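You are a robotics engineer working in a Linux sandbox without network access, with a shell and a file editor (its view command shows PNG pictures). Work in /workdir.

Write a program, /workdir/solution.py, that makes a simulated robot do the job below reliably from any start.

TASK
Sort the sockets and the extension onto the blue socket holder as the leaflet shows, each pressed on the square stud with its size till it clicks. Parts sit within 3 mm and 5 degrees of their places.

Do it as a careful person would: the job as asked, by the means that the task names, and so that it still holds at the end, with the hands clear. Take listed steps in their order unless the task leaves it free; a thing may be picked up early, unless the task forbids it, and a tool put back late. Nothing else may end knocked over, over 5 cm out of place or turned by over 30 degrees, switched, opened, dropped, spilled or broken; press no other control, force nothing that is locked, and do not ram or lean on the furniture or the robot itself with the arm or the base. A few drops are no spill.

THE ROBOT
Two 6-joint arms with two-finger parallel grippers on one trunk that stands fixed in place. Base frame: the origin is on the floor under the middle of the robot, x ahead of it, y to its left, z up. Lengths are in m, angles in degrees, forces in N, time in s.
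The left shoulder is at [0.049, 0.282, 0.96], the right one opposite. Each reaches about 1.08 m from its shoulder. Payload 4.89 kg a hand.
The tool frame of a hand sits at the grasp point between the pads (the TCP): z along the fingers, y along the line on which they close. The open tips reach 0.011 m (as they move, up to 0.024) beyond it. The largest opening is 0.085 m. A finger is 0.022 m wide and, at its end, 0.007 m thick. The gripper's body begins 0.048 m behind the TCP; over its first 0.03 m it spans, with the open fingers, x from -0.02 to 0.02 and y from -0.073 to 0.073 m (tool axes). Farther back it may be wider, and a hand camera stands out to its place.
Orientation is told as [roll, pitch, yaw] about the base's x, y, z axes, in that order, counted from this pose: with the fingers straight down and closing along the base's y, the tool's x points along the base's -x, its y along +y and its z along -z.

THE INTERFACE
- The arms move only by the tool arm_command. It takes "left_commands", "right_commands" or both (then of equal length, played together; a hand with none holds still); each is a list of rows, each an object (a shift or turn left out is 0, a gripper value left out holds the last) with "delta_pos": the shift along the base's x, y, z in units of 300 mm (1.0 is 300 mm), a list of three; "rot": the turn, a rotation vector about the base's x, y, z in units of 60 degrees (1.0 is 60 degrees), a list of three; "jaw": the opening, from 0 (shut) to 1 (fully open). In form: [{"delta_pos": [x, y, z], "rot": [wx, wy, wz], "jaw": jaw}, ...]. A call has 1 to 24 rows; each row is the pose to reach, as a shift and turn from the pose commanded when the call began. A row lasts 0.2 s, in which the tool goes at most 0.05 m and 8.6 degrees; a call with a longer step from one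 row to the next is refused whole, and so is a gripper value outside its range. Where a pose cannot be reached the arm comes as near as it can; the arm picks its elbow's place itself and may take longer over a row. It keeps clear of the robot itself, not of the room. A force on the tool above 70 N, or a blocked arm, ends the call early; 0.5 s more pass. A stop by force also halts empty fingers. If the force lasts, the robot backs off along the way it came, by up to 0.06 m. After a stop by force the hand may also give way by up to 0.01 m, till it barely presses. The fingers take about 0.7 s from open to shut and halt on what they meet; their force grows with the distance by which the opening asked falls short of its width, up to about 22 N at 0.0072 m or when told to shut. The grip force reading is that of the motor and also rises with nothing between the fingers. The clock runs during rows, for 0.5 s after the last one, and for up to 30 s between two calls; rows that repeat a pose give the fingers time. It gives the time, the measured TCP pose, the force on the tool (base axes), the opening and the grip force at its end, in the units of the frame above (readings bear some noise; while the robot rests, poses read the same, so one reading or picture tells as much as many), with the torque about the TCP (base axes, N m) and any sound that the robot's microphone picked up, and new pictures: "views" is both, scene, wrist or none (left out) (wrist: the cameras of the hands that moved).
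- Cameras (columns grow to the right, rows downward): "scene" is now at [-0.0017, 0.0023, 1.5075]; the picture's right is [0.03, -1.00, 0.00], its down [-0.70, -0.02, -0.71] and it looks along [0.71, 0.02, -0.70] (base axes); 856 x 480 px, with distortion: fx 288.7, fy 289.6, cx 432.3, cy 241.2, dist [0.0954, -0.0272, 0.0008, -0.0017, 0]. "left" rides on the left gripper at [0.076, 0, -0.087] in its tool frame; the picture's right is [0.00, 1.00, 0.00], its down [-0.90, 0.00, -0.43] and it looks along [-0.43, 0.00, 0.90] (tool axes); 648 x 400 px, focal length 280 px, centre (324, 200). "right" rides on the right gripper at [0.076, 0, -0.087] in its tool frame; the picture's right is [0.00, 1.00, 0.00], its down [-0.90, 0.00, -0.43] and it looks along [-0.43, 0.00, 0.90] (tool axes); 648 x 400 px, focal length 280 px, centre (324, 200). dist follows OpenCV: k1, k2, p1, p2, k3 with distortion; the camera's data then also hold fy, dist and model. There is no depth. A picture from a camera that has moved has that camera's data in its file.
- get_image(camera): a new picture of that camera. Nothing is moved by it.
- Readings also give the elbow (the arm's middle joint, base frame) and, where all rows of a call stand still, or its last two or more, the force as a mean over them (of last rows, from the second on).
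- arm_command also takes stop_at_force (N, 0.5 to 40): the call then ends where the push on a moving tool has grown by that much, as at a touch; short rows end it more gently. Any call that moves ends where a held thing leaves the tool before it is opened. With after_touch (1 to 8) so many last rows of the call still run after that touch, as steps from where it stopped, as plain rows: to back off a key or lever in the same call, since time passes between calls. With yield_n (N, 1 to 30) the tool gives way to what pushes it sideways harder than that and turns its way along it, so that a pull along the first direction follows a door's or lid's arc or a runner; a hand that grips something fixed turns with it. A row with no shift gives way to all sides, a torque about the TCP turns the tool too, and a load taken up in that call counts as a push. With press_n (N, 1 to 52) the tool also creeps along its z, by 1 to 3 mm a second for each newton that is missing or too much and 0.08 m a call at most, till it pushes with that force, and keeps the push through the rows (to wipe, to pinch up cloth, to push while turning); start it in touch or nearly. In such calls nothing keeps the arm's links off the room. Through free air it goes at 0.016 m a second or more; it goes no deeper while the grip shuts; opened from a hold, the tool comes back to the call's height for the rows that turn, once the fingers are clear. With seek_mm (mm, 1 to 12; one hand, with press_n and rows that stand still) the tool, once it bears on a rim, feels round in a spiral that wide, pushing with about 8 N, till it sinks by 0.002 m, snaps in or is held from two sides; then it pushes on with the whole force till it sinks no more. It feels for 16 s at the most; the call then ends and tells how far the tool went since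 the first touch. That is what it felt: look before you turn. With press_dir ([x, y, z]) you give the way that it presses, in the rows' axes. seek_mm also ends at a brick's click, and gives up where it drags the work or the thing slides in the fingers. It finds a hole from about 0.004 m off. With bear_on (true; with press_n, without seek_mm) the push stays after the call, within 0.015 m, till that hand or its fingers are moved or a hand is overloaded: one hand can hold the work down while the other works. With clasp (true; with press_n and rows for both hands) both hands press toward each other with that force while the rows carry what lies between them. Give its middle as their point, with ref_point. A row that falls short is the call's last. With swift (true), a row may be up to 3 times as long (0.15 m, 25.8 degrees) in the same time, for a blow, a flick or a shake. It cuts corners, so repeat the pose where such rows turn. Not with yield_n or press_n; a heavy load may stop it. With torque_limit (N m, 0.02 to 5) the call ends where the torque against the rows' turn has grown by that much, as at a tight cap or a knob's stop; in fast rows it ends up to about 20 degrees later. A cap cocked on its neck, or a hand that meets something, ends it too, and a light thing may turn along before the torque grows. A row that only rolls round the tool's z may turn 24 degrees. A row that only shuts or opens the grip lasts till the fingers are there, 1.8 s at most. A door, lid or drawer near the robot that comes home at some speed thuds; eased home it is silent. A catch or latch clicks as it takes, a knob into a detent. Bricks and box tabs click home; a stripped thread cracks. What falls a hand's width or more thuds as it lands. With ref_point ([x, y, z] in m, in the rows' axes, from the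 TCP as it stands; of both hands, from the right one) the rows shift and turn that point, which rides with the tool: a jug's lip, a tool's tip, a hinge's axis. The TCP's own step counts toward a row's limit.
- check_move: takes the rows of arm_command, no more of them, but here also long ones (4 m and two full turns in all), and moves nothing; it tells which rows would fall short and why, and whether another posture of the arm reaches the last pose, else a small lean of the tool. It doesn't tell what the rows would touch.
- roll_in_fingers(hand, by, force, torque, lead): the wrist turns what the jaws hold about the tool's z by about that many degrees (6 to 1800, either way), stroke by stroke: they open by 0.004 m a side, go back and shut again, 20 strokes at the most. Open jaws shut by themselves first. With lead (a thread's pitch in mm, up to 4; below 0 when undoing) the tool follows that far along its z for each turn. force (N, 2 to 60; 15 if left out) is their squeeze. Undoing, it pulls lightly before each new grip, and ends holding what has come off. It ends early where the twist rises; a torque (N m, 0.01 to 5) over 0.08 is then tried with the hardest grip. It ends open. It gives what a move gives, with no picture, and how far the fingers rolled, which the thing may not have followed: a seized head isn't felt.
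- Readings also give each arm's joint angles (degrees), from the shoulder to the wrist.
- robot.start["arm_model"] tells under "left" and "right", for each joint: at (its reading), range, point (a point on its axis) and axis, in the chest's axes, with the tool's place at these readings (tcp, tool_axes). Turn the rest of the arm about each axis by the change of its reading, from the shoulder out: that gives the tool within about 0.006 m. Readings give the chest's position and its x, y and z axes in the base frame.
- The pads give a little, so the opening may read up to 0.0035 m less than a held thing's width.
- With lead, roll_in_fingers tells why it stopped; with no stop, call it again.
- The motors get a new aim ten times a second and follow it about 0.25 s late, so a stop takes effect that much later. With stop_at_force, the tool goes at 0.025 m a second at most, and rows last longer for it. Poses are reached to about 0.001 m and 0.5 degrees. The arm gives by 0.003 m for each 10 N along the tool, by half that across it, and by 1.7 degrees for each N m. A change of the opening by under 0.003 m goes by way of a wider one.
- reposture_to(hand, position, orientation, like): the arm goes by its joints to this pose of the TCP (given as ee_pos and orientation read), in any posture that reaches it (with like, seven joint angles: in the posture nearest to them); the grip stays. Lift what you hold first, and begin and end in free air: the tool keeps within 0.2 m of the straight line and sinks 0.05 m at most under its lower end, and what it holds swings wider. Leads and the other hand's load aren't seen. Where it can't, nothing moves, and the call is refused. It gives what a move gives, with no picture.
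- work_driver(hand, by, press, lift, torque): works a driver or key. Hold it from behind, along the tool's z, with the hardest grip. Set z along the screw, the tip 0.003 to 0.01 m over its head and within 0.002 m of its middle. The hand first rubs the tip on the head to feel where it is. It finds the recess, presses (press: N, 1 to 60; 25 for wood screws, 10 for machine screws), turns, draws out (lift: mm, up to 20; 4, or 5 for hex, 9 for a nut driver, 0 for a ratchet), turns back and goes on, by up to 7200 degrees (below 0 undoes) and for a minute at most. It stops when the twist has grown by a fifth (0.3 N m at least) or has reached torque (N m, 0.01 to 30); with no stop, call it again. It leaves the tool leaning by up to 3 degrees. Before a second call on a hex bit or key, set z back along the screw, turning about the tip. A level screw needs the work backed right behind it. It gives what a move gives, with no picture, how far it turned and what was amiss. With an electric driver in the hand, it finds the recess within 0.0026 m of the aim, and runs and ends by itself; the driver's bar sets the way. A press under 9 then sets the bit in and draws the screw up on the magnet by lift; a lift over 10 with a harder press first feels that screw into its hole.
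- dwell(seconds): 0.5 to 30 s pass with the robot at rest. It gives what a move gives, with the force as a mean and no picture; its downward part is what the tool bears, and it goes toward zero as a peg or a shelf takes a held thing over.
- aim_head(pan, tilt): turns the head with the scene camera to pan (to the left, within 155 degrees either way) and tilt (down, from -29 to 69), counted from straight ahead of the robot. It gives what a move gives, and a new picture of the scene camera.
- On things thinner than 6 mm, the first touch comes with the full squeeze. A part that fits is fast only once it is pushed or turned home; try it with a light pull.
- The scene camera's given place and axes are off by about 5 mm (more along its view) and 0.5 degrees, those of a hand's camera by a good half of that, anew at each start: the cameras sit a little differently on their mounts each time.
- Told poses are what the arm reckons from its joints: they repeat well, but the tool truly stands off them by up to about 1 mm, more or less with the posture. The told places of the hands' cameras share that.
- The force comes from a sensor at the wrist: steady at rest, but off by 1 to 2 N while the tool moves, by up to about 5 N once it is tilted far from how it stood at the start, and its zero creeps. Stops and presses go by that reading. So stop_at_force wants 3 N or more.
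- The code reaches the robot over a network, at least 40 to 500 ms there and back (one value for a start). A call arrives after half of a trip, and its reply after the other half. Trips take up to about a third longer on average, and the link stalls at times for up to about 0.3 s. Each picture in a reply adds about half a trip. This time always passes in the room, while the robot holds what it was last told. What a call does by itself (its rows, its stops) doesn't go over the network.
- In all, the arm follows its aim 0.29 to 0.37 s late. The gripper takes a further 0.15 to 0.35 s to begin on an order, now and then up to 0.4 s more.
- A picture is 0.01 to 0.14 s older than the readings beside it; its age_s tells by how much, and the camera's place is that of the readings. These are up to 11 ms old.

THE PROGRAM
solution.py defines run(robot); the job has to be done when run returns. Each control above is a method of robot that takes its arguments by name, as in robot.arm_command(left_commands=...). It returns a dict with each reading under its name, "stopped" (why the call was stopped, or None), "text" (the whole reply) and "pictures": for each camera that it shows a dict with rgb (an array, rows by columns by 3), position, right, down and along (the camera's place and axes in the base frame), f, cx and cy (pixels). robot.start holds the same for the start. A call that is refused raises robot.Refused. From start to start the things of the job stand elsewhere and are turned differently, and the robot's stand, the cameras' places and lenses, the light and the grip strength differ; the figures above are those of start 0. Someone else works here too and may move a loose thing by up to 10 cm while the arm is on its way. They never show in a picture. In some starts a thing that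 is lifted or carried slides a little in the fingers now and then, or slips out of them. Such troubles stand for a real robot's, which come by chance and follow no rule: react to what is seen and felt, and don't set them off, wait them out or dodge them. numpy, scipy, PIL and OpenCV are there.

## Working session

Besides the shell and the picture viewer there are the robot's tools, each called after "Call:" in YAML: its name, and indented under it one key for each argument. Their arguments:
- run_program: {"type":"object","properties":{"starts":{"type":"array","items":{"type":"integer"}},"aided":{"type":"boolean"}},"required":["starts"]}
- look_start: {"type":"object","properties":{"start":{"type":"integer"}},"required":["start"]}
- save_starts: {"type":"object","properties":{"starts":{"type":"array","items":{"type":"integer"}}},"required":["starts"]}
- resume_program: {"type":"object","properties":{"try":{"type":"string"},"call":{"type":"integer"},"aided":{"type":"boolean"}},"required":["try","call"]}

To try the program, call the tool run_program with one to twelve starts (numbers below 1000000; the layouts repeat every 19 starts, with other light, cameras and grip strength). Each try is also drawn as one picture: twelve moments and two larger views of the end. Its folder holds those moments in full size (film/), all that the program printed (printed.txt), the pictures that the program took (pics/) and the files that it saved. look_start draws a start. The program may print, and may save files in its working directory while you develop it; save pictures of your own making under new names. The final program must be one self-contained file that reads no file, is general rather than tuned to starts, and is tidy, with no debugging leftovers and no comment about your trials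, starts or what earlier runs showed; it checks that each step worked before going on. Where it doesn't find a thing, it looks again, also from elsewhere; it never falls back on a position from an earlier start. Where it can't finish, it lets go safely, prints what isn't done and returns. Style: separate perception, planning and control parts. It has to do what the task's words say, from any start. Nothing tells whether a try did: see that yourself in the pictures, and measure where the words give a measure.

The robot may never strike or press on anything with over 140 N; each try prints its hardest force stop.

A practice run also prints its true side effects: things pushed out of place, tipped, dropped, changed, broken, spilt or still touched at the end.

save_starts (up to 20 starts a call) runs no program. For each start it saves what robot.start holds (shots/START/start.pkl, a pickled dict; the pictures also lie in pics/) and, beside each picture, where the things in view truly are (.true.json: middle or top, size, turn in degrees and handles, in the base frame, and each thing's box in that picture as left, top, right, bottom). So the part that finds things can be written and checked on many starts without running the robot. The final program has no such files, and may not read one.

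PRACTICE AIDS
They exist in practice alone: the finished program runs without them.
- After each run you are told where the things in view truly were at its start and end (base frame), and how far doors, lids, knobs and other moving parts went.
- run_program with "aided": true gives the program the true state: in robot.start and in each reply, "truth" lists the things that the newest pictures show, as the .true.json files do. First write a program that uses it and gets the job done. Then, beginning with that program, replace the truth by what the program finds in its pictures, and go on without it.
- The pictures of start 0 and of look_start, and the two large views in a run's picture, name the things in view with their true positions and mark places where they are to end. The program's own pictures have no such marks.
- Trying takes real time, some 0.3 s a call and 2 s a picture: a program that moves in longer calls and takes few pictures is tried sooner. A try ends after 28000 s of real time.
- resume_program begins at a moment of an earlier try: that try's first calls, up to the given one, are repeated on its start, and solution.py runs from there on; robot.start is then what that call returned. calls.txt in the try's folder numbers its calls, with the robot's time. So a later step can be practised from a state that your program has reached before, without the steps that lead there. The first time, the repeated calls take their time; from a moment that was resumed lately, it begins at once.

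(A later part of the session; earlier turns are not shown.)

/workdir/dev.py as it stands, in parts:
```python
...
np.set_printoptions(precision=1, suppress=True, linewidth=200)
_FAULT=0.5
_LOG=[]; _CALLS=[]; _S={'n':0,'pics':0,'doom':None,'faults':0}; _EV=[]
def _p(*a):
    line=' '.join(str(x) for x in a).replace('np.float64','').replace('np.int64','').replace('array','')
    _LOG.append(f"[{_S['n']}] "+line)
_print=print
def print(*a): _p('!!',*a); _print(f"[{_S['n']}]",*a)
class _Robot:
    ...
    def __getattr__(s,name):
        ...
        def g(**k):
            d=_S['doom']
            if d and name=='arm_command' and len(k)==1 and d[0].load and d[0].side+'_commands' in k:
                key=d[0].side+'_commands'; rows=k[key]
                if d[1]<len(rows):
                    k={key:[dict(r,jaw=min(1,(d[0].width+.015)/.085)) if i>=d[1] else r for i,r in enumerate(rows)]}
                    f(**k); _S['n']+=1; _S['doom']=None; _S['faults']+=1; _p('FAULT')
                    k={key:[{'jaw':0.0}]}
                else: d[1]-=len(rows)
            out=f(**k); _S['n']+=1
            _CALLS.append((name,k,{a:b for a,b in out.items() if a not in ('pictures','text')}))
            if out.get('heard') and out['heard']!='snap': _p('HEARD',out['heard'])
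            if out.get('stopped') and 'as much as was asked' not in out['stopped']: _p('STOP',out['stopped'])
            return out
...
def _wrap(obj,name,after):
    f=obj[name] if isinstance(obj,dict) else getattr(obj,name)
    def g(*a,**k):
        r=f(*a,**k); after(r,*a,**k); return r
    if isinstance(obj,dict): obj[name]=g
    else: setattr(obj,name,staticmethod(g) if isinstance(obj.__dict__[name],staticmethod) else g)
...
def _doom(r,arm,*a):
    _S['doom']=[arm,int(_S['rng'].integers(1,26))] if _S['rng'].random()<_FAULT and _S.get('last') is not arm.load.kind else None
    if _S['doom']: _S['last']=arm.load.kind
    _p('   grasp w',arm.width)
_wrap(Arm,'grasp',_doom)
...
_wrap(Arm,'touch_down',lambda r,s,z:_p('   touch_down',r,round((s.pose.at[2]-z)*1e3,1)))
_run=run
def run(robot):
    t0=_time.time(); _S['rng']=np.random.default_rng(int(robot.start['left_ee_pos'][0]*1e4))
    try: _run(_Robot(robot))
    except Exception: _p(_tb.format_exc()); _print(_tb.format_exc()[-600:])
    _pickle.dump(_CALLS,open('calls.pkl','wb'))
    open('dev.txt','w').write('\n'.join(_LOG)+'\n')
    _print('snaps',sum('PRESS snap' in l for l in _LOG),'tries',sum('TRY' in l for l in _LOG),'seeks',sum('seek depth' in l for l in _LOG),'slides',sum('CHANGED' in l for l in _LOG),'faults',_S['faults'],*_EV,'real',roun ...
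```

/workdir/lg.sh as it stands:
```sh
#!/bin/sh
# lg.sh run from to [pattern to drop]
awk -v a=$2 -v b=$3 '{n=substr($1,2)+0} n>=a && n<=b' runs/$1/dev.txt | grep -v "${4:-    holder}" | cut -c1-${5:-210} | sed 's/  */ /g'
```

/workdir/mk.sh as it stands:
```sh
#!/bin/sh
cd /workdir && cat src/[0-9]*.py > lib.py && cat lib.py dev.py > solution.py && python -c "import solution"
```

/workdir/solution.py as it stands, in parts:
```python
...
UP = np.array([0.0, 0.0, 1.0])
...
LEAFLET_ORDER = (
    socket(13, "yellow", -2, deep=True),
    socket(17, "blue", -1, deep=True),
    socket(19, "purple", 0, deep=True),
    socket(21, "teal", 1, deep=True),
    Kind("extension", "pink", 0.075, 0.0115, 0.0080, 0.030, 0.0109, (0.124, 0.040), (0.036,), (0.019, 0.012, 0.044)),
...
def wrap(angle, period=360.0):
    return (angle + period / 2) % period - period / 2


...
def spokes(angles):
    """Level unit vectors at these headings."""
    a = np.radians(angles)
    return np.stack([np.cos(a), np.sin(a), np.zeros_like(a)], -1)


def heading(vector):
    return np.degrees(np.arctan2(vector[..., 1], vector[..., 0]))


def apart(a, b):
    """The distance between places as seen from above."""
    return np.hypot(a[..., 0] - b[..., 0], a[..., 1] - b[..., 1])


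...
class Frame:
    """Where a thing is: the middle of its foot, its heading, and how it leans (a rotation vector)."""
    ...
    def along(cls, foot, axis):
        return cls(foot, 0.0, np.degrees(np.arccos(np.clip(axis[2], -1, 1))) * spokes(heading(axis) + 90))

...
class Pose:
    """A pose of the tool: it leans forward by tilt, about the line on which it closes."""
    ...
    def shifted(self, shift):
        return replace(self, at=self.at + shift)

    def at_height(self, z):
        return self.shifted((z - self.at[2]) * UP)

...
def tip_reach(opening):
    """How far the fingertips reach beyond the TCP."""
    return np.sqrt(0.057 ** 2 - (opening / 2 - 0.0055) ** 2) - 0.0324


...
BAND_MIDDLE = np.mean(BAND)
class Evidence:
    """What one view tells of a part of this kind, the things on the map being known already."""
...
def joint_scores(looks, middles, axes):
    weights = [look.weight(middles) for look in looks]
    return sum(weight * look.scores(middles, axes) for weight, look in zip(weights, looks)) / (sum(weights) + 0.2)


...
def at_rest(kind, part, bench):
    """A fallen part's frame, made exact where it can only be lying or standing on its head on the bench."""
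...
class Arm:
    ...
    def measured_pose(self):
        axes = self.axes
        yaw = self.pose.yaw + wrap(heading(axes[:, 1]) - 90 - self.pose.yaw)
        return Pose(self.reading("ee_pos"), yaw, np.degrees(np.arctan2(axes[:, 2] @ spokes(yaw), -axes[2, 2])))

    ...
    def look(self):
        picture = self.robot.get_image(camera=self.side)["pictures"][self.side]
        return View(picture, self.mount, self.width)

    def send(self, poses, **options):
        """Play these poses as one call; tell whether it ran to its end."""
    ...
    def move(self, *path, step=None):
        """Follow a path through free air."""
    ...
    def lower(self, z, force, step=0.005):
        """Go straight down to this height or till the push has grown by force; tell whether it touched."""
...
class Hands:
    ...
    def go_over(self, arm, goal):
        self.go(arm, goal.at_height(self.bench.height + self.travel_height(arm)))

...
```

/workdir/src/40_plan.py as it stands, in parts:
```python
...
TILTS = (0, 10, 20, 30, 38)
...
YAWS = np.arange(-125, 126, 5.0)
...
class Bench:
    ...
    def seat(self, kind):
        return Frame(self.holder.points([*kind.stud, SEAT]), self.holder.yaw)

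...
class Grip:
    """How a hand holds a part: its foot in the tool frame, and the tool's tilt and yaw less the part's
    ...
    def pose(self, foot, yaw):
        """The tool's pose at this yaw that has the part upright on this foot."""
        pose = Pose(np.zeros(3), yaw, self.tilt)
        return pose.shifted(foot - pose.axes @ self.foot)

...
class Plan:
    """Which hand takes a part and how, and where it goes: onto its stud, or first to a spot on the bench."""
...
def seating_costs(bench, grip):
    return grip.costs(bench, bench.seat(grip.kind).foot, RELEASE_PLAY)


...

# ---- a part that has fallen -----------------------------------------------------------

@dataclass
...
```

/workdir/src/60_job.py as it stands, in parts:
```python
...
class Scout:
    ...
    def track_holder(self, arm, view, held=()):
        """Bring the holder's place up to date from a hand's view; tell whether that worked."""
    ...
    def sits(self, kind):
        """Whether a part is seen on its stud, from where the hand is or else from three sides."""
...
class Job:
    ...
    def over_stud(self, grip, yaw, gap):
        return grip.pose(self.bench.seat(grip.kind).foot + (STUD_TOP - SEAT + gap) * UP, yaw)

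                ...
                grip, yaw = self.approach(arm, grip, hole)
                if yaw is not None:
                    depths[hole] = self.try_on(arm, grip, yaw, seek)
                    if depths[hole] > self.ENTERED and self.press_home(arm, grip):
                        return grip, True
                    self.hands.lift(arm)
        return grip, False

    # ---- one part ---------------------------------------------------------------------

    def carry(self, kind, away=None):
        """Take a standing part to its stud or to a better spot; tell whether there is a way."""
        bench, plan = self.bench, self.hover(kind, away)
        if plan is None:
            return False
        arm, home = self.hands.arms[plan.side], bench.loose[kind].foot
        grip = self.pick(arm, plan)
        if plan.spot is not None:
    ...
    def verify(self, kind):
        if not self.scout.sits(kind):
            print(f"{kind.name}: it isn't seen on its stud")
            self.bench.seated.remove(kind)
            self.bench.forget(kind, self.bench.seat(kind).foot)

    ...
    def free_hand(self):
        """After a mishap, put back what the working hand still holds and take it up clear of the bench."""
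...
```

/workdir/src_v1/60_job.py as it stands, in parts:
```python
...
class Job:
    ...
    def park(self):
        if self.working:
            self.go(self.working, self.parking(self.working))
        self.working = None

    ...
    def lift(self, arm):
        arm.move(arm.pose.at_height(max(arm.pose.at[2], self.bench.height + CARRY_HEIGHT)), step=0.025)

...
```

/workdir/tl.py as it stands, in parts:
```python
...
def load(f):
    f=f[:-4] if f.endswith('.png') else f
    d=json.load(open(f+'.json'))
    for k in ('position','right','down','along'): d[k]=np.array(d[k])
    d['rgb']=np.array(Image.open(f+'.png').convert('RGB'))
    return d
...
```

```bash
cd /workdir && cp -r src src_v2 && python - <<'EOF'
import re
p='src/40_plan.py'; s=open(p).read()
s=s.replace('''# ---- a part that has fallen -----------------------------------------------------------
''','''def plan_press(bench, kind):
    """The best way to bear with the fingertips on the top of a part that is on its stud; None if there is none."""
    width, plans = max(kind.flats - 0.010, 0.0), []
    for tilt in TILTS:
        grip = Grip(kind, width, (0, 0, tip_reach(width)) - kind.height * UP @ Pose(np.zeros(3), 0, tilt).axes, tilt)
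        plans += [Plan(costs.min() + tilt / 2, side, grip, YAWS[costs.argmin()])
                  for side, costs in seating_costs(bench, grip).items() if costs.min() < 100]
    return min(plans, key=lambda plan: plan.cost, default=None)


# ---- a part that has fallen -----------------------------------------------------------
''')
open(p,'w').write(s)
p='src/60_job.py'; s=open(p).read()
s=s.replace('''    # ---- one part ---------------------------------------------------------------------
''','''    def press_top(self, kind):
        """Press on a part that is on its stud but leans or isn't home; tell whether there is a way."""
        bench, plan = self.bench, plan_press(self.bench, kind)
        if plan is None:
            return False
        arm = self.hands.arms[plan.side]
        arm.opening = plan.grip.width
        self.hands.go_over(arm, self.over_stud(plan.grip, plan.yaw, 0.0))
        self.scout.track_holder(arm, arm.look())
        start = self.over_stud(plan.grip, plan.yaw, 0.015)
        arm.move(start.at_height(arm.pose.at[2]), start)
        arm.lower(start.at[2] - 0.040, force=25, step=0.002)
        self.hands.lift(arm)
        bench.loose.pop(kind, None)
        bench.seated.append(kind)
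        self.verify(kind)
        return True

    # ---- one part ---------------------------------------------------------------------
''')
open(p,'w').write(s)

s=open('dev.py').read()
s=s.replace("_FAULT=0.5\n","_FAULT=0.5\n_CAP=3600\n_REPEAT={'socket 22':5}\n")
s=s.replace("            out=f(**k); _S['n']+=1\n","            if _time.time()-_S['t0']>_CAP and not _S.get('capped'): _S['capped']=1; raise RuntimeError('cap')\n            out=f(**k); _S['n']+=1\n            if out.get('truth') is not None: _note_truth(out['truth'])\n")
s=s.replace("""    _S['doom']=[arm,int(_S['rng'].integers(1,26))] if _S['rng'].random()<_FAULT and _S.get('last') is not arm.load.kind else None
    if _S['doom']: _S['last']=arm.load.kind
""","""    n=arm.load.kind.name; left=_S.setdefault('left',{}); left.setdefault(n,_REPEAT.get(n,int(_S['rng'].random()<_FAULT)) if _FAULT else 0)
    _S['doom']=[arm,int(_S['rng'].integers(1,40))] if left[n]>0 and not _S.get('rescuing') else None
    if _S['doom']: left[n]-=1
    _S['rescuing']=False
""")
s=s.replace("_run=run\n",'''_wrap(_G,'plan_rescue',lambda r,b,k:_S.update(rescuing=bool(r)))
_DUMP=[]; _TRUTH={}
def _note_truth(T):
    T=T if isinstance(T,list) else T['things']
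    _S['truth']=[{k:t.get(k) for k in ('centre','size','yaw','tilt')} for t in T if 'banded' in t['name']]
    _S.setdefault('truths',[]).append(_S['truth'])
def _pack(v):
    d={k:x for k,x in v.__dict__.items() if k not in ('rgb','light')}; d['png']=cv2.imencode('.png',v.rgb.astype(np.uint8))[1]; return d
_PACKED={}
def _dump(tag):
    def after(r,views,b,k,place):
        for v in views:
            if not hasattr(v,'_id'): v._id=len(_PACKED); _PACKED[v._id]=_pack(v)
        f=lambda x:(x.foot,x.yaw,x.lean)
        _DUMP.append(dict(tag=tag,call=_S['n'],views=[v._id for v in views],kind=k.name,place=place,holder=f(b.holder),leaflets=[f(l) for l in b.leaflets],
            clutter=b.clutter,loose={a.name:f(x) for a,x in b.loose.items()},seated=[a.name for a in b.seated],truths=_S.get('truths',[])[-len(views):]))
    return after
_wrap(_G,'identify',_dump('identify')); _wrap(_G,'likely_places',_dump('sweep'))
_run=run
''')
s=s.replace("t0=_time.time(); _S['rng']","t0=_S['t0']=_time.time(); _S['rng']")
s=s.replace("    open('dev.txt','w')","    _pickle.dump((_DUMP,_PACKED),open('dump.pkl','wb'))\n    open('dev.txt','w')")
open('dev.py','w').write(s)
EOF
cat > x_collect.py <<'EOF'

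# ---- experiment: truth keeps the search from false finds; afterwards parts are knocked and pressed ----
def _true(kind,robot=None):
    size=np.array([2*kind.radius,kind.height]); out=[]
    for T in _S.get('truths',[])[::-1][:4]:
        out=[t for t in T if np.abs(np.array(t['size'][1:])-size).max()<0.0008]
        if out: break
    return out
_identify=identify
def identify(views,bench,kind,place):
    part=_identify(views,bench,kind,place)
    if kind.colour!='white': return part
    T=_true(kind)
    if not T or apart(np.array(T[0]['centre']),place)>0.07: return None
    c,tilt=np.array(T[0]['centre']),T[0].get('tilt') or 0
    _p('  TRUE',c*1e3,tilt)
    if tilt<3: return Frame(c-kind.height/2*UP)
    looks=[Evidence(v,bench,kind) for v in views]
    axes=np.sin(np.radians(tilt))*spokes(np.arange(0,360,2.))+np.cos(np.radians(tilt))*UP
    sc=joint_scores(looks,c+(BAND_MIDDLE-kind.height/2)*axes,axes); a=axes[sc.argmax()]
    return at_rest(kind,Frame.along(c-kind.height/2*a,a),bench)
_likely=likely_places
def likely_places(views,bench,kind,area):
    places=_likely(views,bench,kind,area)
    if kind.colour=='white':
        for T in _S['truths'][::-1][:len(views)]:
            for t in T:
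                if t['size'][0]>0.031: return places[:1]+[np.array(t['centre'])+(0.005,-0.004,0)]
    return places
_jobrun=Job.run
def _experiment(job):
    _jobrun(job)
    b=job.bench; rng=_S['rng']; out=[]
    def state(kind):
        job.hands.working.look(); T=[t for t in _S['truth'] if apart(np.array(t['centre']),b.seat(kind).foot)<0.015]
        return T and '%d/%.0f'%(T[0].get('tilt') or 0,1e3*(T[0]['centre'][2]-kind.height/2-b.seat(kind).foot[2]))
    for i in rng.permutation(12)[:6]:
        kind=LEAFLET_ORDER[i]
        if kind not in b.seated: continue
        try:
            plan=plan_press(b,kind); arm=job.hands.arms[plan.side]; arm.opening=0.0
            way=spokes(b.holder.yaw+90+rng.uniform(-25,25))*(1 if kind.stud[1]<0 else -1)
            p=Pose(b.seat(kind).foot+(kind.height-0.010+tip_reach(0))*UP-way*(kind.radius+0.017),wrap(heading(way)+90,180))
            job.hands.go_over(arm,p); arm.lower(p.at[2],force=6)
            arm.send([p.shifted(way*0.002*j) for j in range(1,13)],stop_at_force=float(rng.uniform(3,9))); arm.pose=arm.measured_pose(); arm.move(p); job.hands.lift(arm)
            s0=state(kind); sits=job.scout.sits(kind); b.seated.remove(kind); job.press_top(kind)
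            out.append(f"{kind.name[-9:]}:{s0},{int(sits)}>{state(kind)},{int(kind in b.seated)}")
            if kind not in b.seated: b.seated.append(kind)
        except Trouble as t: out.append(str(t)); job.free_hand()
    job.hands.park(); _print(*out)
Job.run=_experiment
EOF
./mk.sh && cat x_collect.py >> solution.py && python -c "import solution"; grep -n "foot_top_z" -r shots/0/pics/*.true.json | head -2 | cut -c1-300
```

```text
shots/0/pics/000_left.true.json:1:{"time_s": 0.0, "things": [{"name": "socket holder", "centre": [0.81, 0.116, 0.753], "size": [0.32, 0.124, 0.027], "yaw": 174.0, "tilt": 0, "foot_top_z": [0.74, 0.767], "box": [221, 209, 294, 344]}, {"name": "banded short socket", "centre": [0.74, -0.195, 0.759], "s
shots/0/pics/000_right.true.json:1:{"time_s": 0.0, "things": [{"name": "socket holder", "centre": [0.81, 0.116, 0.753], "size": [0.32, 0.124, 0.027], "yaw": 174.0, "tilt": 0, "foot_top_z": [0.74, 0.767], "box": [481, 186, 598, 319]}, {"name": "banded short socket", "centre": [0.74, -0.195, 0.759], "
```

Call:
run_program:
  starts: [44,45,46,47,48,49]
  aided: true

```text
start 44: the program ran to its end; ended at 1947 s after 873 calls; force stops 0; side effects: none; picture: runs/017_start44/film.png
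truly, at the start (base frame, m): socket holder middle [0.81, 0.12, 0.753], turned -90.0 degrees; banded short socket middle [0.727, -0.077, 0.759], turned -139.0 degrees; banded short socket middle [0.873, 0.397, 0.759], turned 43.0 degrees; banded short socket middle [0.756, -0.175, 0.759], turned -47.0 degrees; banded short socket middle [0.627, 0.107, 0.759], turned -133.0 degrees; banded short socket middle [0.632, -0.033, 0.759], turned -29.0 degrees; banded short socket middle [0.644, 0.235, 0.759], turned -23.0 degrees; banded short socket middle [0.933, 0.082, 0.759], turned -41.0 degrees; banded deep socket middle [0.687, 0.172, 0.778], turned -21.0 degrees; banded deep socket middle [0.777, -0.261, 0.778], turned -99.0 degrees; banded deep socket middle [0.709, 0.293, 0.778], turned -151.0 degrees; banded deep socket middle [0.882, -0.111, 0.778], turned 24.0 degrees; banded short extension middle [0.92, 0.333, 0.777], turned 49.0 degrees; maxi fuse middle [0.716, -0.38, 0.765], turned -90.0 degrees; maxi fuse middle [0.762, -0.38, 0.765], turned -90.0 degrees; maxi fuse middle [0.808, -0.38, 0.765], turned -90.0 degrees
truly, at the end (base frame, m): socket holder middle [0.811, 0.12, 0.753], turned -90.0 degrees; banded short socket middle [0.785, 0.252, 0.775], turned -180.0 degrees; banded short socket middle [0.786, 0.208, 0.775], turned 0.0 degrees; banded short socket middle [0.786, 0.164, 0.775], turned -90.0 degrees; banded short socket middle [0.786, 0.12, 0.775], turned -90.0 degrees; banded short socket middle [0.786, 0.076, 0.775], turned -90.0 degrees; banded short socket middle [0.786, 0.032, 0.775], turned 91.0 degrees; banded short socket middle [0.786, -0.012, 0.775], turned 0.0 degrees; banded deep socket middle [0.85, 0.244, 0.794],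 turned -1.0 degrees; banded deep socket middle [0.961, 0.186, 0.753], turned -26.0 degrees; banded deep socket middle [0.848, 0.119, 0.795], turned -180.0 degrees; banded deep socket middle [0.851, 0.058, 0.795], turned 90.0 degrees; banded short extension middle [0.851, -0.004, 0.794], turned 0.0 degrees; clear panel lid middle [0.662, -0.58, 0.77], turned -90.0 degrees; maxi fuse middle [0.716, -0.38, 0.765], turned -90.0 degrees
[93] deep socket 17: it slipped out of the fingers
[166] deep socket 17: it slipped out of the fingers
[204] deep socket 17: no hand gets at it
[211] deep socket 17: no hand gets at it
[218] deep socket 17: no hand gets at it
[225] deep socket 17: no hand gets at it
[232] deep socket 17: no hand gets at it
[239] deep socket 17: no hand gets at it
[246] deep socket 17: no hand gets at it
[253] deep socket 17: no hand gets at it
[260] deep socket 17: no hand gets at it
[527] socket 19: it isn't seen on its stud
[604] socket 22: it slipped out of the fingers
[652] socket 22: it slipped out of the fingers
[689] deep socket 17: no hand gets at it
[696] deep socket 17: no hand gets at it
[703] deep socket 17: no hand gets at it
[710] deep socket 17: no hand gets at it
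[717] deep socket 17: no hand gets at it
[724] deep socket 17: no hand gets at it
[731] deep socket 17: no hand gets at it
[738] deep socket 17: no hand gets at it
[745] deep socket 17: no hand gets at it
[752] deep socket 17: no hand gets at it
[759] deep socket 17: no hand gets at it
[766] deep socket 17: no hand gets at it
[773] deep socket 17: no hand gets at it
[780] deep socket 17: no hand gets at it
[795] Not on the holder: deep socket 17.
[871] deep socket 19: it isn't seen on its stud
socket 19:2/-0,1>0/-0,1 socket 14:4/1,1>0/-0,1 the right arm fell short the left arm was stopped in row 3 (left hand): the held thing left the tool; the commanded pose is now the measured one socket 19:7/1,0>4/0,0
snaps 11 tries 24 seeks 0 slides 4 faults 4 lay up none none none none none none none none none none lay up up none none none none none none none none none none none none none none real 1457

start 45: the program ran to its end; ended at 1411 s after 682 calls; force stops 0; side effects: sk short socket on the floor; picture: runs/017_start45/film.png
truly, at the start (base frame, m): socket holder middle [0.719, -0.029, 0.753], turned -90.0 degrees; banded short socket middle [0.725, -0.436, 0.759], turned 117.0 degrees; banded short socket middle [0.591, 0.33, 0.759], turned 35.0 degrees; banded short socket middle [0.603, -0.235, 0.759], turned 91.0 degrees; banded short socket middle [0.704, 0.304, 0.759], turned 6.0 degrees; banded short socket middle [0.733, -0.222, 0.759], turned 155.0 degrees; banded short socket middle [0.611, -0.053, 0.759], turned 34.0 degrees; banded short socket middle [0.551, -0.051, 0.759], turned 60.0 degrees; banded deep socket middle [0.827, -0.022, 0.778], turned 124.0 degrees; banded deep socket middle [0.821, -0.202, 0.778], turned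 -28.0 degrees; banded deep socket middle [0.809, 0.262, 0.778], turned -36.0 degrees; banded deep socket middle [0.54, -0.124, 0.778], turned -147.0 degrees; banded short extension middle [0.588, 0.171, 0.777], turned -41.0 degrees; maxi fuse middle [0.662, -0.53, 0.765], turned -90.0 degrees; maxi fuse middle [0.708, -0.53, 0.765], turned -90.0 degrees; maxi fuse middle [0.616, -0.53, 0.765], turned -90.0 degrees
truly, at the end (base frame, m): socket holder middle [0.717, -0.028, 0.753], turned -91.0 degrees; banded short socket middle [0.694, 0.104, 0.775], turned 89.0 degrees; banded short socket middle [0.694, 0.06, 0.775], turned -1.0 degrees; banded short socket middle [0.693, 0.016, 0.775], turned 89.0 degrees; banded short socket middle [0.692, -0.028, 0.775], turned 0.0 degrees; banded short socket middle [0.691, -0.072, 0.775], turned 88.0 degrees; banded short socket middle [0.691, -0.116, 0.775], turned 179.0 degrees; banded deep socket middle [0.759, 0.095, 0.794], turned 179.0 degrees; banded deep socket middle [0.758, 0.033, 0.795], turned -90.0 degrees; banded deep socket middle [0.757, -0.029, 0.795], turned -2.0 degrees; banded deep socket middle [0.756, -0.091, 0.795], turned 179.0 degrees; banded short extension middle [0.755, -0.153, 0.794], turned -1.0 degrees; maxi fuse middle [0.616, -0.53, 0.765], turned -90.0 degrees; maxi fuse middle [0.662, -0.53, 0.765], turned -90.0 degrees; clear panel lid middle [0.562, -0.73, 0.77], turned -90.0 degrees; wooden fuse block middle [0.685, -0.53, 0.75], turned -90.0 degrees
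[358] socket 17: it slipped out of the fingers
[413] socket 19: it slipped out of the fingers
[501] socket 22: it slipped out of the fingers
[534] socket 22: it slipped out of the fingers
[562] socket 22: the right arm fell short
[565] socket 22: the right arm fell short
[567] socket 22: the right arm fell short
[569] socket 22: the right arm fell short
[571] socket 22: the right arm fell short
[573] socket 22: the right arm fell short
[575] socket 22: the right arm fell short
[577] socket 22: the right arm fell short
[579] socket 22: the right arm fell short
[581] socket 22: the right arm fell short
[583] socket 22: the right arm fell short
[585] socket 22: the right arm fell short
  return _methods._mean(a, axis=axis, dtype=dtype,
  ret = ret.dtype.type(ret / rcount)
[589] the right arm fell short
[591] Not on the holder: socket 22.
the left arm was stopped in row 2 (left hand): the held thing left the tool; the commanded pose is now the measured one socket 21:4/-0,0>1/1,1 socket 17:3/1,0>1/-0,1 socket 19:4/-0,0>1/1,1 extension:0/1,1>0/0,1
snaps 11 tries 27 seeks 0 slides 1 faults 5 up real 1117

start 46: the program ran to its end; ended at 5201 s after 2562 calls; force stops 0; side effects: sk deep socket on the floor; picture: runs/017_start46/film.png
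truly, at the start (base frame, m): socket holder middle [0.647, -0.042, 0.753], turned -128.0 degrees; banded short socket middle [0.569, -0.313, 0.759], turned 145.0 degrees; banded short socket middle [0.837, 0.03, 0.759], turned -4.0 degrees; banded short socket middle [0.658, -0.317, 0.759], turned -43.0 degrees; banded short socket middle [0.697, 0.279, 0.759], turned 159.0 degrees; banded short socket middle [0.783, -0.243, 0.759], turned 32.0 degrees; banded short socket middle [0.777, 0.318, 0.759], turned 90.0 degrees; banded short socket middle [0.716, -0.244, 0.759], turned -147.0 degrees; banded deep socket middle [0.833, 0.183, 0.778], turned -82.0 degrees; banded deep socket middle [0.84, -0.179, 0.778], turned -93.0 degrees; banded deep socket middle [0.686, 0.209, 0.778], turned -170.0 degrees; banded deep socket middle [0.838, -0.345, 0.778], turned -78.0 degrees; banded short extension middle [0.872, 0.291, 0.777], turned 26.0 degrees; maxi fuse middle [0.662, -0.53, 0.765], turned -90.0 degrees; maxi fuse middle [0.708, -0.53, 0.765], turned -90.0 degrees; maxi fuse middle [0.616, -0.53, 0.765], turned -90.0 degrees
truly, at the end (base frame, m): socket holder middle [0.648, -0.042, 0.753], turned -128.0 degrees; banded short socket middle [0.708, 0.078, 0.775], turned 143.0 degrees; banded short socket middle [0.681, 0.043, 0.775], turned -38.0 degrees; banded short socket middle [0.654, 0.008, 0.775], turned -127.0 degrees; banded short socket middle [0.628, -0.027, 0.775], turned -127.0 degrees; banded short socket middle [0.601, -0.062, 0.775], turned -38.0 degrees; banded short socket middle [0.574, -0.097, 0.775], turned 143.0 degrees; banded short socket middle [0.547, -0.132, 0.775], turned -128.0 degrees; banded deep socket middle [0.755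, 0.032, 0.794], turned -38.0 degrees; banded deep socket middle [0.717, -0.017, 0.794], turned -37.0 degrees; banded deep socket middle [0.429, 0.254, 0.014], turned -94.0 degrees; banded deep socket middle [0.641, -0.116, 0.794], turned -37.0 degrees; banded short extension middle [0.604, -0.165, 0.794], turned 52.0 degrees; maxi fuse middle [0.616, -0.53, 0.765], turned -90.0 degrees; maxi fuse middle [0.662, -0.53, 0.765], turned -90.0 degrees; clear panel lid middle [0.562, -0.73, 0.77], turned -90.0 degrees
[126] deep socket 19: it slipped out of the fingers
[233] deep socket 19: the right arm fell short
[339] deep socket 19: the right arm fell short
[445] deep socket 19: the right arm fell short
[551] deep socket 19: the right arm fell short
[657] deep socket 19: the right arm fell short
[763] deep socket 19: the right arm fell short
[869] deep socket 19: the right arm fell short
[975] deep socket 19: the right arm fell short
[1081] deep socket 19: the right arm fell short
[1187] deep socket 19: the right arm fell short
[1293] deep socket 19: the right arm fell short
[1399] deep socket 19: the right arm fell short
[1505] deep socket 19: the right arm fell short
[1517] deep socket 21: it slipped out of the fingers
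[1659] socket 12: it slipped out of the fingers
[1747] socket 13: it slipped out of the fingers
[1963] deep socket 19: the fingers didn't close on it
[2037] deep socket 19: no hand gets at it
[2104] deep socket 19: no hand gets at it
[2210] deep socket 19: the right arm fell short
[2316] deep socket 19: the right arm fell short
[2383] deep socket 19: no hand gets at it
[2489] deep socket 19: the right arm fell short
, 8), (65, 0))]
             ~~~~~~~~~~~~~~^^^^^^^^^^^^^^^^^^^^^^^^^^^^^^^^^^^^
  File "solution.py", line 1529, in look_from
    return arm.look()
           ~~~~~~~~^^
  File "solution.py", line 1367, in look
    picture = self.robot.get_image(camera=self.side)["pictures"][self.side]
              ~~~~~~~~~~~~~~~~~~~~^^^^^^^^^^^^^^^^^^
  File "solution.py", line 1991, in g
    if _time.time()-_S['t0']>_CAP and not _S.get('capped'): _S['capped']=1; raise RuntimeError('cap')
                                                                            ^^^^^^^^^^^^^^^^^^^^^^^^^
RuntimeError: cap

snaps 11 tries 23 seeks 0 slides 0 faults 4 lay up lay up up up none none none real 3604

start 47: the program ran to its end; ended at 5468 s after 2276 calls; force stops 0; side effects: sk short socket on the floor; picture: runs/017_start47/film.png
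truly, at the start (base frame, m): socket holder middle [0.653, 0.05, 0.753], turned -91.0 degrees; banded short socket middle [0.533, -0.197, 0.759], turned 60.0 degrees; banded short socket middle [0.597, 0.266, 0.759], turned -5.0 degrees; banded short socket middle [0.846, -0.304, 0.759], turned -168.0 degrees; banded short socket middle [0.9, 0.312, 0.759], turned 99.0 degrees; banded short socket middle [0.761, -0.215, 0.759], turned -63.0 degrees; banded short socket middle [0.578, 0.339, 0.759], turned 11.0 degrees; banded short socket middle [0.496, -0.072, 0.759], turned 32.0 degrees; banded deep socket middle [0.737, 0.322, 0.778], turned -7.0 degrees; banded deep socket middle [0.665, -0.172, 0.778], turned 10.0 degrees; banded deep socket middle [0.762, 0.202, 0.778], turned -117.0 degrees; banded deep socket middle [0.732, -0.269, 0.778], turned -171.0 degrees; banded short extension middle [0.479, 0.168, 0.777], turned -45.0 degrees; maxi fuse middle [0.612, -0.43, 0.765], turned -90.0 degrees; maxi fuse middle [0.566, -0.43, 0.765], turned -90.0 degrees; maxi fuse middle [0.658, -0.43, 0.765], turned -90.0 degrees
truly, at the end (base frame, m): socket holder middle [0.653, 0.05, 0.753], turned -91.0 degrees; banded short socket middle [0.631, 0.182, 0.775], turned -91.0 degrees; banded short socket middle [0.63, 0.138, 0.775], turned -1.0 degrees; banded short socket middle [0.629, 0.094, 0.775], turned -92.0 degrees; banded short socket middle [0.66, 0.095, 0.773], turned 119.0 degrees; banded short socket middle [0.625, -0.038, 0.775], turned -1.0 degrees; banded short socket middle [0.574, -0.151, 0.756], turned -1.0 degrees; banded deep socket middle [0.696, 0.173, 0.794], turned -2.0 degrees; banded deep socket middle [0.694, 0.111, 0.794], turned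 87.0 degrees; banded deep socket middle [0.693, 0.049, 0.794], turned 179.0 degrees; banded deep socket middle [0.691, -0.013, 0.794], turned -91.0 degrees; banded short extension middle [0.689, -0.075, 0.794], turned -1.0 degrees; clear panel lid middle [0.512, -0.63, 0.77], turned -90.0 degrees; maxi fuse middle [0.566, -0.43, 0.765], turned -90.0 degrees; maxi fuse middle [0.612, -0.43, 0.765], turned -90.0 degrees; maxi fuse middle [0.658, -0.43, 0.765], turned -90.0 degrees
[190] socket 10: it slipped out of the fingers
[346] socket 14: it slipped out of the fingers
[436] socket 14: the left arm fell short
[526] socket 14: the left arm fell short
[616] socket 14: the left arm fell short
[696] socket 14: no hand gets at it
[786] socket 14: the left arm fell short
[876] socket 14: the left arm fell short
[904] socket 14: no hand gets at it
[994] socket 14: the left arm fell short
[1084] socket 14: the left arm fell short
[1174] socket 14: the left arm fell short
[1264] socket 14: the left arm fell short
[1354] socket 14: the left arm fell short
[1444] socket 14: the left arm fell short
[1465] socket 17: it slipped out of the fingers
[1550] socket 17: the hand met something on its way down
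[1588] socket 17: the hand met something on its way down
[1626] socket 17: the hand met something on its way down
[1664] socket 17: the hand met something on its way down
[1702] socket 17: the hand met something on its way down
[1731] socket 17: no hand gets at it
[1822] socket 17: the left arm fell short
[1913] socket 17: the left arm fell short
[1984] socket 17: the hand met something on its way down
[2050] socket 17: the hand met something on its way down
[2088] socket 17: the hand met something on its way down
[2127] socket 17: the hand met something on its way down
[2166] socket 17: the hand met something on its way down
[2232] socket 22: it slipped out of the fingers
[2267] socket 22: it slipped out of the fingers
, 8), (65, 0))]
             ~~~~~~~~~~~~~~^^^^^^^^^^^^^^^^^^^^^^^^^^^^^^^^^^^^
  File "solution.py", line 1529, in look_from
    return arm.look()
           ~~~~~~~~^^
  File "solution.py", line 1367, in look
    picture = self.robot.get_image(camera=self.side)["pictures"][self.side]
              ~~~~~~~~~~~~~~~~~~~~^^^^^^^^^^^^^^^^^^
  File "solution.py", line 1991, in g
    if _time.time()-_S['t0']>_CAP and not _S.get('capped'): _S['capped']=1; raise RuntimeError('cap')
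                                                                            ^^^^^^^^^^^^^^^^^^^^^^^^^
RuntimeError: cap

snaps 9 tries 16 seeks 0 slides 1 faults 6 lay up none none up up lay lay lay lay up lay lay up up real 3605

start 48: the program ran to its end; ended at 3506 s after 1614 calls; force stops 0; side effects: sk deep socket on the floor; picture: runs/017_start48/film.png
truly, at the start (base frame, m): socket holder middle [0.754, -0.065, 0.753], turned -87.0 degrees; banded short socket middle [0.866, -0.227, 0.759], turned 173.0 degrees; banded short socket middle [0.745, 0.162, 0.759], turned -3.0 degrees; banded short socket middle [0.563, -0.108, 0.759], turned 115.0 degrees; banded short socket middle [0.583, -0.241, 0.759], turned 164.0 degrees; banded short socket middle [0.674, -0.301, 0.759], turned 17.0 degrees; banded short socket middle [0.841, 0.248, 0.759], turned 137.0 degrees; banded short socket middle [0.574, -0.388, 0.759], turned -53.0 degrees; banded deep socket middle [0.629, 0.1, 0.778], turned 35.0 degrees; banded deep socket middle [0.653, -0.209, 0.778], turned 101.0 degrees; banded deep socket middle [0.648, -0.043, 0.778], turned 9.0 degrees; banded deep socket middle [0.788, -0.32, 0.778], turned 149.0 degrees; banded short extension middle [0.891, 0.161, 0.777], turned -112.0 degrees; maxi fuse middle [0.666, -0.58, 0.765], turned -90.0 degrees; maxi fuse middle [0.712, -0.58, 0.765], turned -90.0 degrees; maxi fuse middle [0.758, -0.58, 0.765], turned -90.0 degrees
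truly, at the end (base frame, m): socket holder middle [0.754, -0.065, 0.753], turned -87.0 degrees; banded short socket middle [0.723, 0.066, 0.775], turned 92.0 degrees; banded short socket middle [0.725, 0.021, 0.775], turned 3.0 degrees; banded short socket middle [0.727, -0.022, 0.775], turned -87.0 degrees; banded short socket middle [0.729, -0.066, 0.775], turned 92.0 degrees; banded short socket middle [0.731, -0.11, 0.775], turned -82.0 degrees; banded short socket middle [0.733, -0.154, 0.775], turned -177.0 degrees; banded short socket middle [0.735, -0.198, 0.775], turned 2.0 degrees; banded deep socket middle [0.788, 0.061, 0.794], turned 3.0 degrees; banded deep socket middle [0.789, 0.0, 0.795], turned -178.0 degrees; banded deep socket middle [0.969, 0.667, 0.014], turned 139.0 degrees; banded deep socket middle [0.797, -0.125, 0.794], turned -177.0 degrees; banded short extension middle [0.8, -0.187, 0.794], turned -177.0 degrees; maxi fuse middle [0.666, -0.58, 0.765], turned -90.0 degrees; maxi fuse middle [0.712, -0.58, 0.765], turned -90.0 degrees; clear panel lid middle [0.612, -0.78, 0.77], turned -90.0 degrees
[115] deep socket 19: it slipped out of the fingers
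[246] deep socket 19: it isn't to be seen on the bench
[266] deep socket 21: it slipped out of the fingers
[322] extension: it slipped out of the fingers
[422] extension: it slipped out of the fingers
[494] extension: it slipped out of the fingers
[566] socket 10: it slipped out of the fingers
[602] socket 10: no hand gets at it
[636] socket 10: it slipped out of the fingers
[665] socket 10: no hand gets at it
[753] socket 13: it slipped out of the fingers
[855] socket 17: it slipped out of the fingers
[985] socket 19: it isn't between the fingers
[1040] socket 22: it slipped out of the fingers
[1073] socket 22: it slipped out of the fingers
[1157] deep socket 19: no hand gets at it
[1164] deep socket 19: no hand gets at it
[1176] deep socket 19: the fingers didn't close on it
[1204] deep socket 19: no hand gets at it
[1230] deep socket 19: the fingers didn't close on it
[1237] deep socket 19: no hand gets at it
[1258] deep socket 19: no hand gets at it
[1286] deep socket 19: no hand gets at it
[1307] deep socket 19: no hand gets at it
[1314] deep socket 19: no hand gets at it
[1335] deep socket 19: no hand gets at it
[1452] deep socket 19: no hand gets at it
[1492] deep socket 19: the fingers didn't close on it
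[1513] deep socket 19: no hand gets at it
[1525] Not on the holder: deep socket 19.
[1550] deep socket 17: it isn't seen on its stud
socket 17:7/2,0>4/1,0 socket 14:2/1,1>0/1,1 socket 13:5/2,0>1/1,1 socket 19:3/1,1>1/1,1 the left arm was stopped in row 3 (left hand): the held thing left the tool; the commanded pose is now the measured one
snaps 10 tries 22 seeks 0 slides 4 faults 9 up lay lay lay lay lay lay lay up up none none up up none none up none up none none none none none none none up none real 2473

start 49: the program ran to its end; ended at 3125 s after 1362 calls; force stops 0; side effects: none; picture: runs/017_start49/film.png
truly, at the start (base frame, m): socket holder middle [0.738, 0.115, 0.753], turned -1.0 degrees; banded short socket middle [0.593, -0.104, 0.759], turned 122.0 degrees; banded short socket middle [0.625, 0.292, 0.759], turned 129.0 degrees; banded short socket middle [0.782, 0.015, 0.759], turned -61.0 degrees; banded short socket middle [0.856, 0.416, 0.759], turned -26.0 degrees; banded short socket middle [0.71, -0.167, 0.759], turned 85.0 degrees; banded short socket middle [0.746, 0.359, 0.759], turned -178.0 degrees; banded short socket middle [0.859, -0.228, 0.759], turned 47.0 degrees; banded deep socket middle [0.745, -0.076, 0.778], turned -2.0 degrees; banded deep socket middle [0.839, -0.055, 0.778], turned -80.0 degrees; banded deep socket middle [0.676, 0.23, 0.778], turned 105.0 degrees; banded deep socket middle [0.683, -0.023, 0.778], turned 10.0 degrees; banded short extension middle [0.76, 0.256, 0.777], turned 69.0 degrees; maxi fuse middle [0.666, -0.43, 0.765], turned -90.0 degrees
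truly, at the end (base frame, m): socket holder middle [0.738, 0.115, 0.753], turned -1.0 degrees; banded short socket middle [0.606, 0.093, 0.775], turned 88.0 degrees; banded short socket middle [0.65, 0.092, 0.775], turned 179.0 degrees; banded short socket middle [0.694, 0.091, 0.775], turned -91.0 degrees; banded short socket middle [0.776, 0.167, 0.773], turned -116.0 degrees; banded short socket middle [0.782, 0.089, 0.775], turned 90.0 degrees; banded short socket middle [0.826, 0.088, 0.775], turned 179.0 degrees; banded short socket middle [0.913, 0.054, 0.756], turned -1.0 degrees; banded deep socket middle [0.615, 0.158, 0.794], turned -2.0 degrees; banded deep socket middle [0.677, 0.156, 0.795], turned -94.0 degrees; banded deep socket middle [0.739, 0.153, 0.795], turned -1.0 degrees; banded deep socket middle [0.803, 0.15, 0.796], turned -1.0 degrees; banded short extension middle [0.863, 0.152, 0.794], turned 88.0 degrees; clear panel lid middle [0.612, -0.63, 0.77], turned -90.0 degrees; maxi fuse middle [0.666, -0.43, 0.765], turned -90.0 degrees; maxi fuse middle [0.712, -0.43, 0.765], turned -90.0 degrees
cket 19: it slipped out of the fingers
[411] socket 14: it slipped out of the fingers
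[418] socket 14: no hand gets at it
[453] socket 14: no hand gets at it
[460] socket 14: no hand gets at it
[495] socket 14: no hand gets at it
[530] socket 14: no hand gets at it
[655] socket 14: it isn't to be seen on the bench
[667] socket 17: it slipped out of the fingers
[832] socket 22: the fingers didn't close on it
[850] socket 22: the fingers didn't close on it
[868] socket 22: the fingers didn't close on it
[896] socket 22: it slipped out of the fingers
[903] socket 22: no hand gets at it
[910] socket 22: no hand gets at it
[917] socket 22: no hand gets at it
[924] socket 22: no hand gets at it
[931] socket 22: no hand gets at it
[938] socket 22: no hand gets at it
[945] socket 22: no hand gets at it
[952] socket 22: no hand gets at it
[959] socket 22: no hand gets at it
[1001] socket 14: no hand gets at it
[1036] socket 14: no hand gets at it
[1160] socket 14: it isn't to be seen on the bench
  return _methods._mean(a, axis=axis, dtype=dtype,
  ret = ret.dtype.type(ret / rcount)
[1172] socket 22: no hand gets at it
[1179] socket 22: no hand gets at it
[1186] socket 22: no hand gets at it
[1193] socket 22: no hand gets at it
[1200] socket 22: no hand gets at it
[1207] socket 22: no hand gets at it
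[1214] socket 22: no hand gets at it
[1221] socket 22: no hand gets at it
[1228] socket 22: no hand gets at it
[1235] socket 22: no hand gets at it
[1242] socket 22: no hand gets at it
[1249] socket 22: no hand gets at it
[1256] socket 22: no hand gets at it
[1263] socket 22: no hand gets at it
[1266] Not on the holder: socket 14, socket 22.
[1321] deep socket 21: it isn't seen on its stud
[1360] deep socket 19: it isn't seen on its stud
socket 10:5/1,1>1/-0,1 socket 17:2/0,1>0/0,1 socket 21:7/1,0>7/1,0 the left arm was stopped in row 3 (left hand): the held thing left the tool; the commanded pose is now the measured one socket 19:4/0,0>3/0,0
snaps 10 tries 20 seeks 0 slides 2 faults 5 lay up none lay up none none none none none none none none none none none none none none none none none none none none none none none real 2287
```

```bash
cd /workdir && ls -la runs/017_start4*/dump.pkl | awk '{print $5,$9}' && ./lg.sh 017_start45 555 566 | head -20; python - <<'EOF'
import pickle,numpy as np
np.set_printoptions(precision=3,suppress=True,linewidth=200)
for run,ids in (('017_start45',(559,560,561,562,563,564)),('017_start46',(230,231,232)),('017_start47',(433,434,435))):
    C=pickle.load(open(f'runs/{run}/calls.pkl','rb'))
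    for i in ids:
        n,k,o=C[i]
        if n!='arm_command': print(run,i,n); continue
        side='left' if 'left_commands' in k else 'right'
        print(run,i,side,len(k[side+'_commands']),np.array(k[side+'_commands'][-1]['delta_pos'])*.3,np.array(k[side+'_commands'][-1]['rot'])*60,'->',np.array(o[side+'_ee_pos']),o[side+'_orientation'],o[side+'_joint angles'],o.get('stopped'))
EOF
```

```text
46371207 runs/017_start44/dump.pkl
12573385 runs/017_start45/dump.pkl
248609755 runs/017_start46/dump.pkl
224237297 runs/017_start47/dump.pkl
141014172 runs/017_start48/dump.pkl
122734005 runs/017_start49/dump.pkl
[556] anyhow [((0.48), ([718. , -30. , 766.1]), 'tip', 71, 'hd', -129), ((0.43), ([663.5, -71.6, 807.1]), 'tip', 170, 'hd', 6), ((0.41), ([ 668.1, -126.3, 776.9]), 'tip', 61, 'hd', 91)]
[556] IDENTIFY socket 22 at [661.3 -85. 806.1] -> (([718. , -30. , 766.1]), 'tip', 71, 'hd', -129)
[562] !! socket 22: the right arm fell short
[565] !! socket 22: the right arm fell short
017_start45 559 right 2 [ 0.     0.    -0.012] [0. 0. 0.] -> [ 0.204 -0.57   0.925] [0.3, -0.6, 31.0] [-87.0, -50.4, 0.0, 149.7, 98.7, 89.6, -118.1] None
017_start45 560 right 3 [0. 0. 0.] [0. 0. 0.] -> [ 0.204 -0.57   0.925] [0.3, -0.6, 31.1] [-87.0, -50.4, 0.0, 149.7, 98.7, 89.6, -118.1] None
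017_start45 561 right 21 [ 0.491  0.404 -0.05 ] [  0.198   0.647 -96.002] -> [ 0.204 -0.57   0.925] [0.3, -0.6, 31.1] [-87.0, -50.4, 0.0, 149.7, 98.7, 89.6, -118.1] None
017_start45 562 right 3 [0. 0. 0.] [0. 0. 0.] -> [ 0.204 -0.57   0.926] [0.3, -0.6, 31.0] [-87.0, -50.5, 0.0, 149.6, 98.5, 89.6, -118.1] None
017_start45 563 right 21 [ 0.49   0.404 -0.05 ] [  0.197   0.647 -96.102] -> [ 0.204 -0.57   0.926] [0.3, -0.6, 31.0] [-87.0, -50.5, 0.0, 149.6, 98.5, 89.6, -118.0] None
017_start45 564 right 1 [0. 0. 0.] [0. 0. 0.] -> [ 0.204 -0.57   0.926] [0.3, -0.6, 31.0] [-87.0, -50.5, 0.0, 149.6, 98.5, 89.6, -118.1] None
017_start46 230 get_image
017_start46 231 right 10 [ 0.   -0.28  0.  ] [0. 0. 0.] -> [ 0.287 -0.363  0.929] [0.2, -15.2, -24.7] [-19.2, -55.6, 0.0, 154.9, 114.5, 91.3, 5.4] None
017_start46 232 right 1 [0. 0. 0.] [0. 0. 0.] -> [ 0.287 -0.363  0.929] [0.1, -15.2, -24.8] [-19.0, -55.5, 0.0, 154.9, 114.6, 91.4, 5.6] None
017_start47 433 left 1 [0. 0. 0.] [0. 0. 0.] -> [0.293 0.375 0.93 ] [-0.4, -15.2, 24.5] [-23.8, -55.8, 0.0, 154.8, 114.2, 89.8, 0.7] None
017_start47 434 left 17 [ 0.328 -0.326 -0.055] [  5.85   15.802 -88.798] -> [0.622 0.049 0.875] [-0.5, 0.0, -64.8] [21.8, 32.0, 0.0, 89.2, 120.8, 89.7, -43.0] None
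017_start47 435 get_image
```

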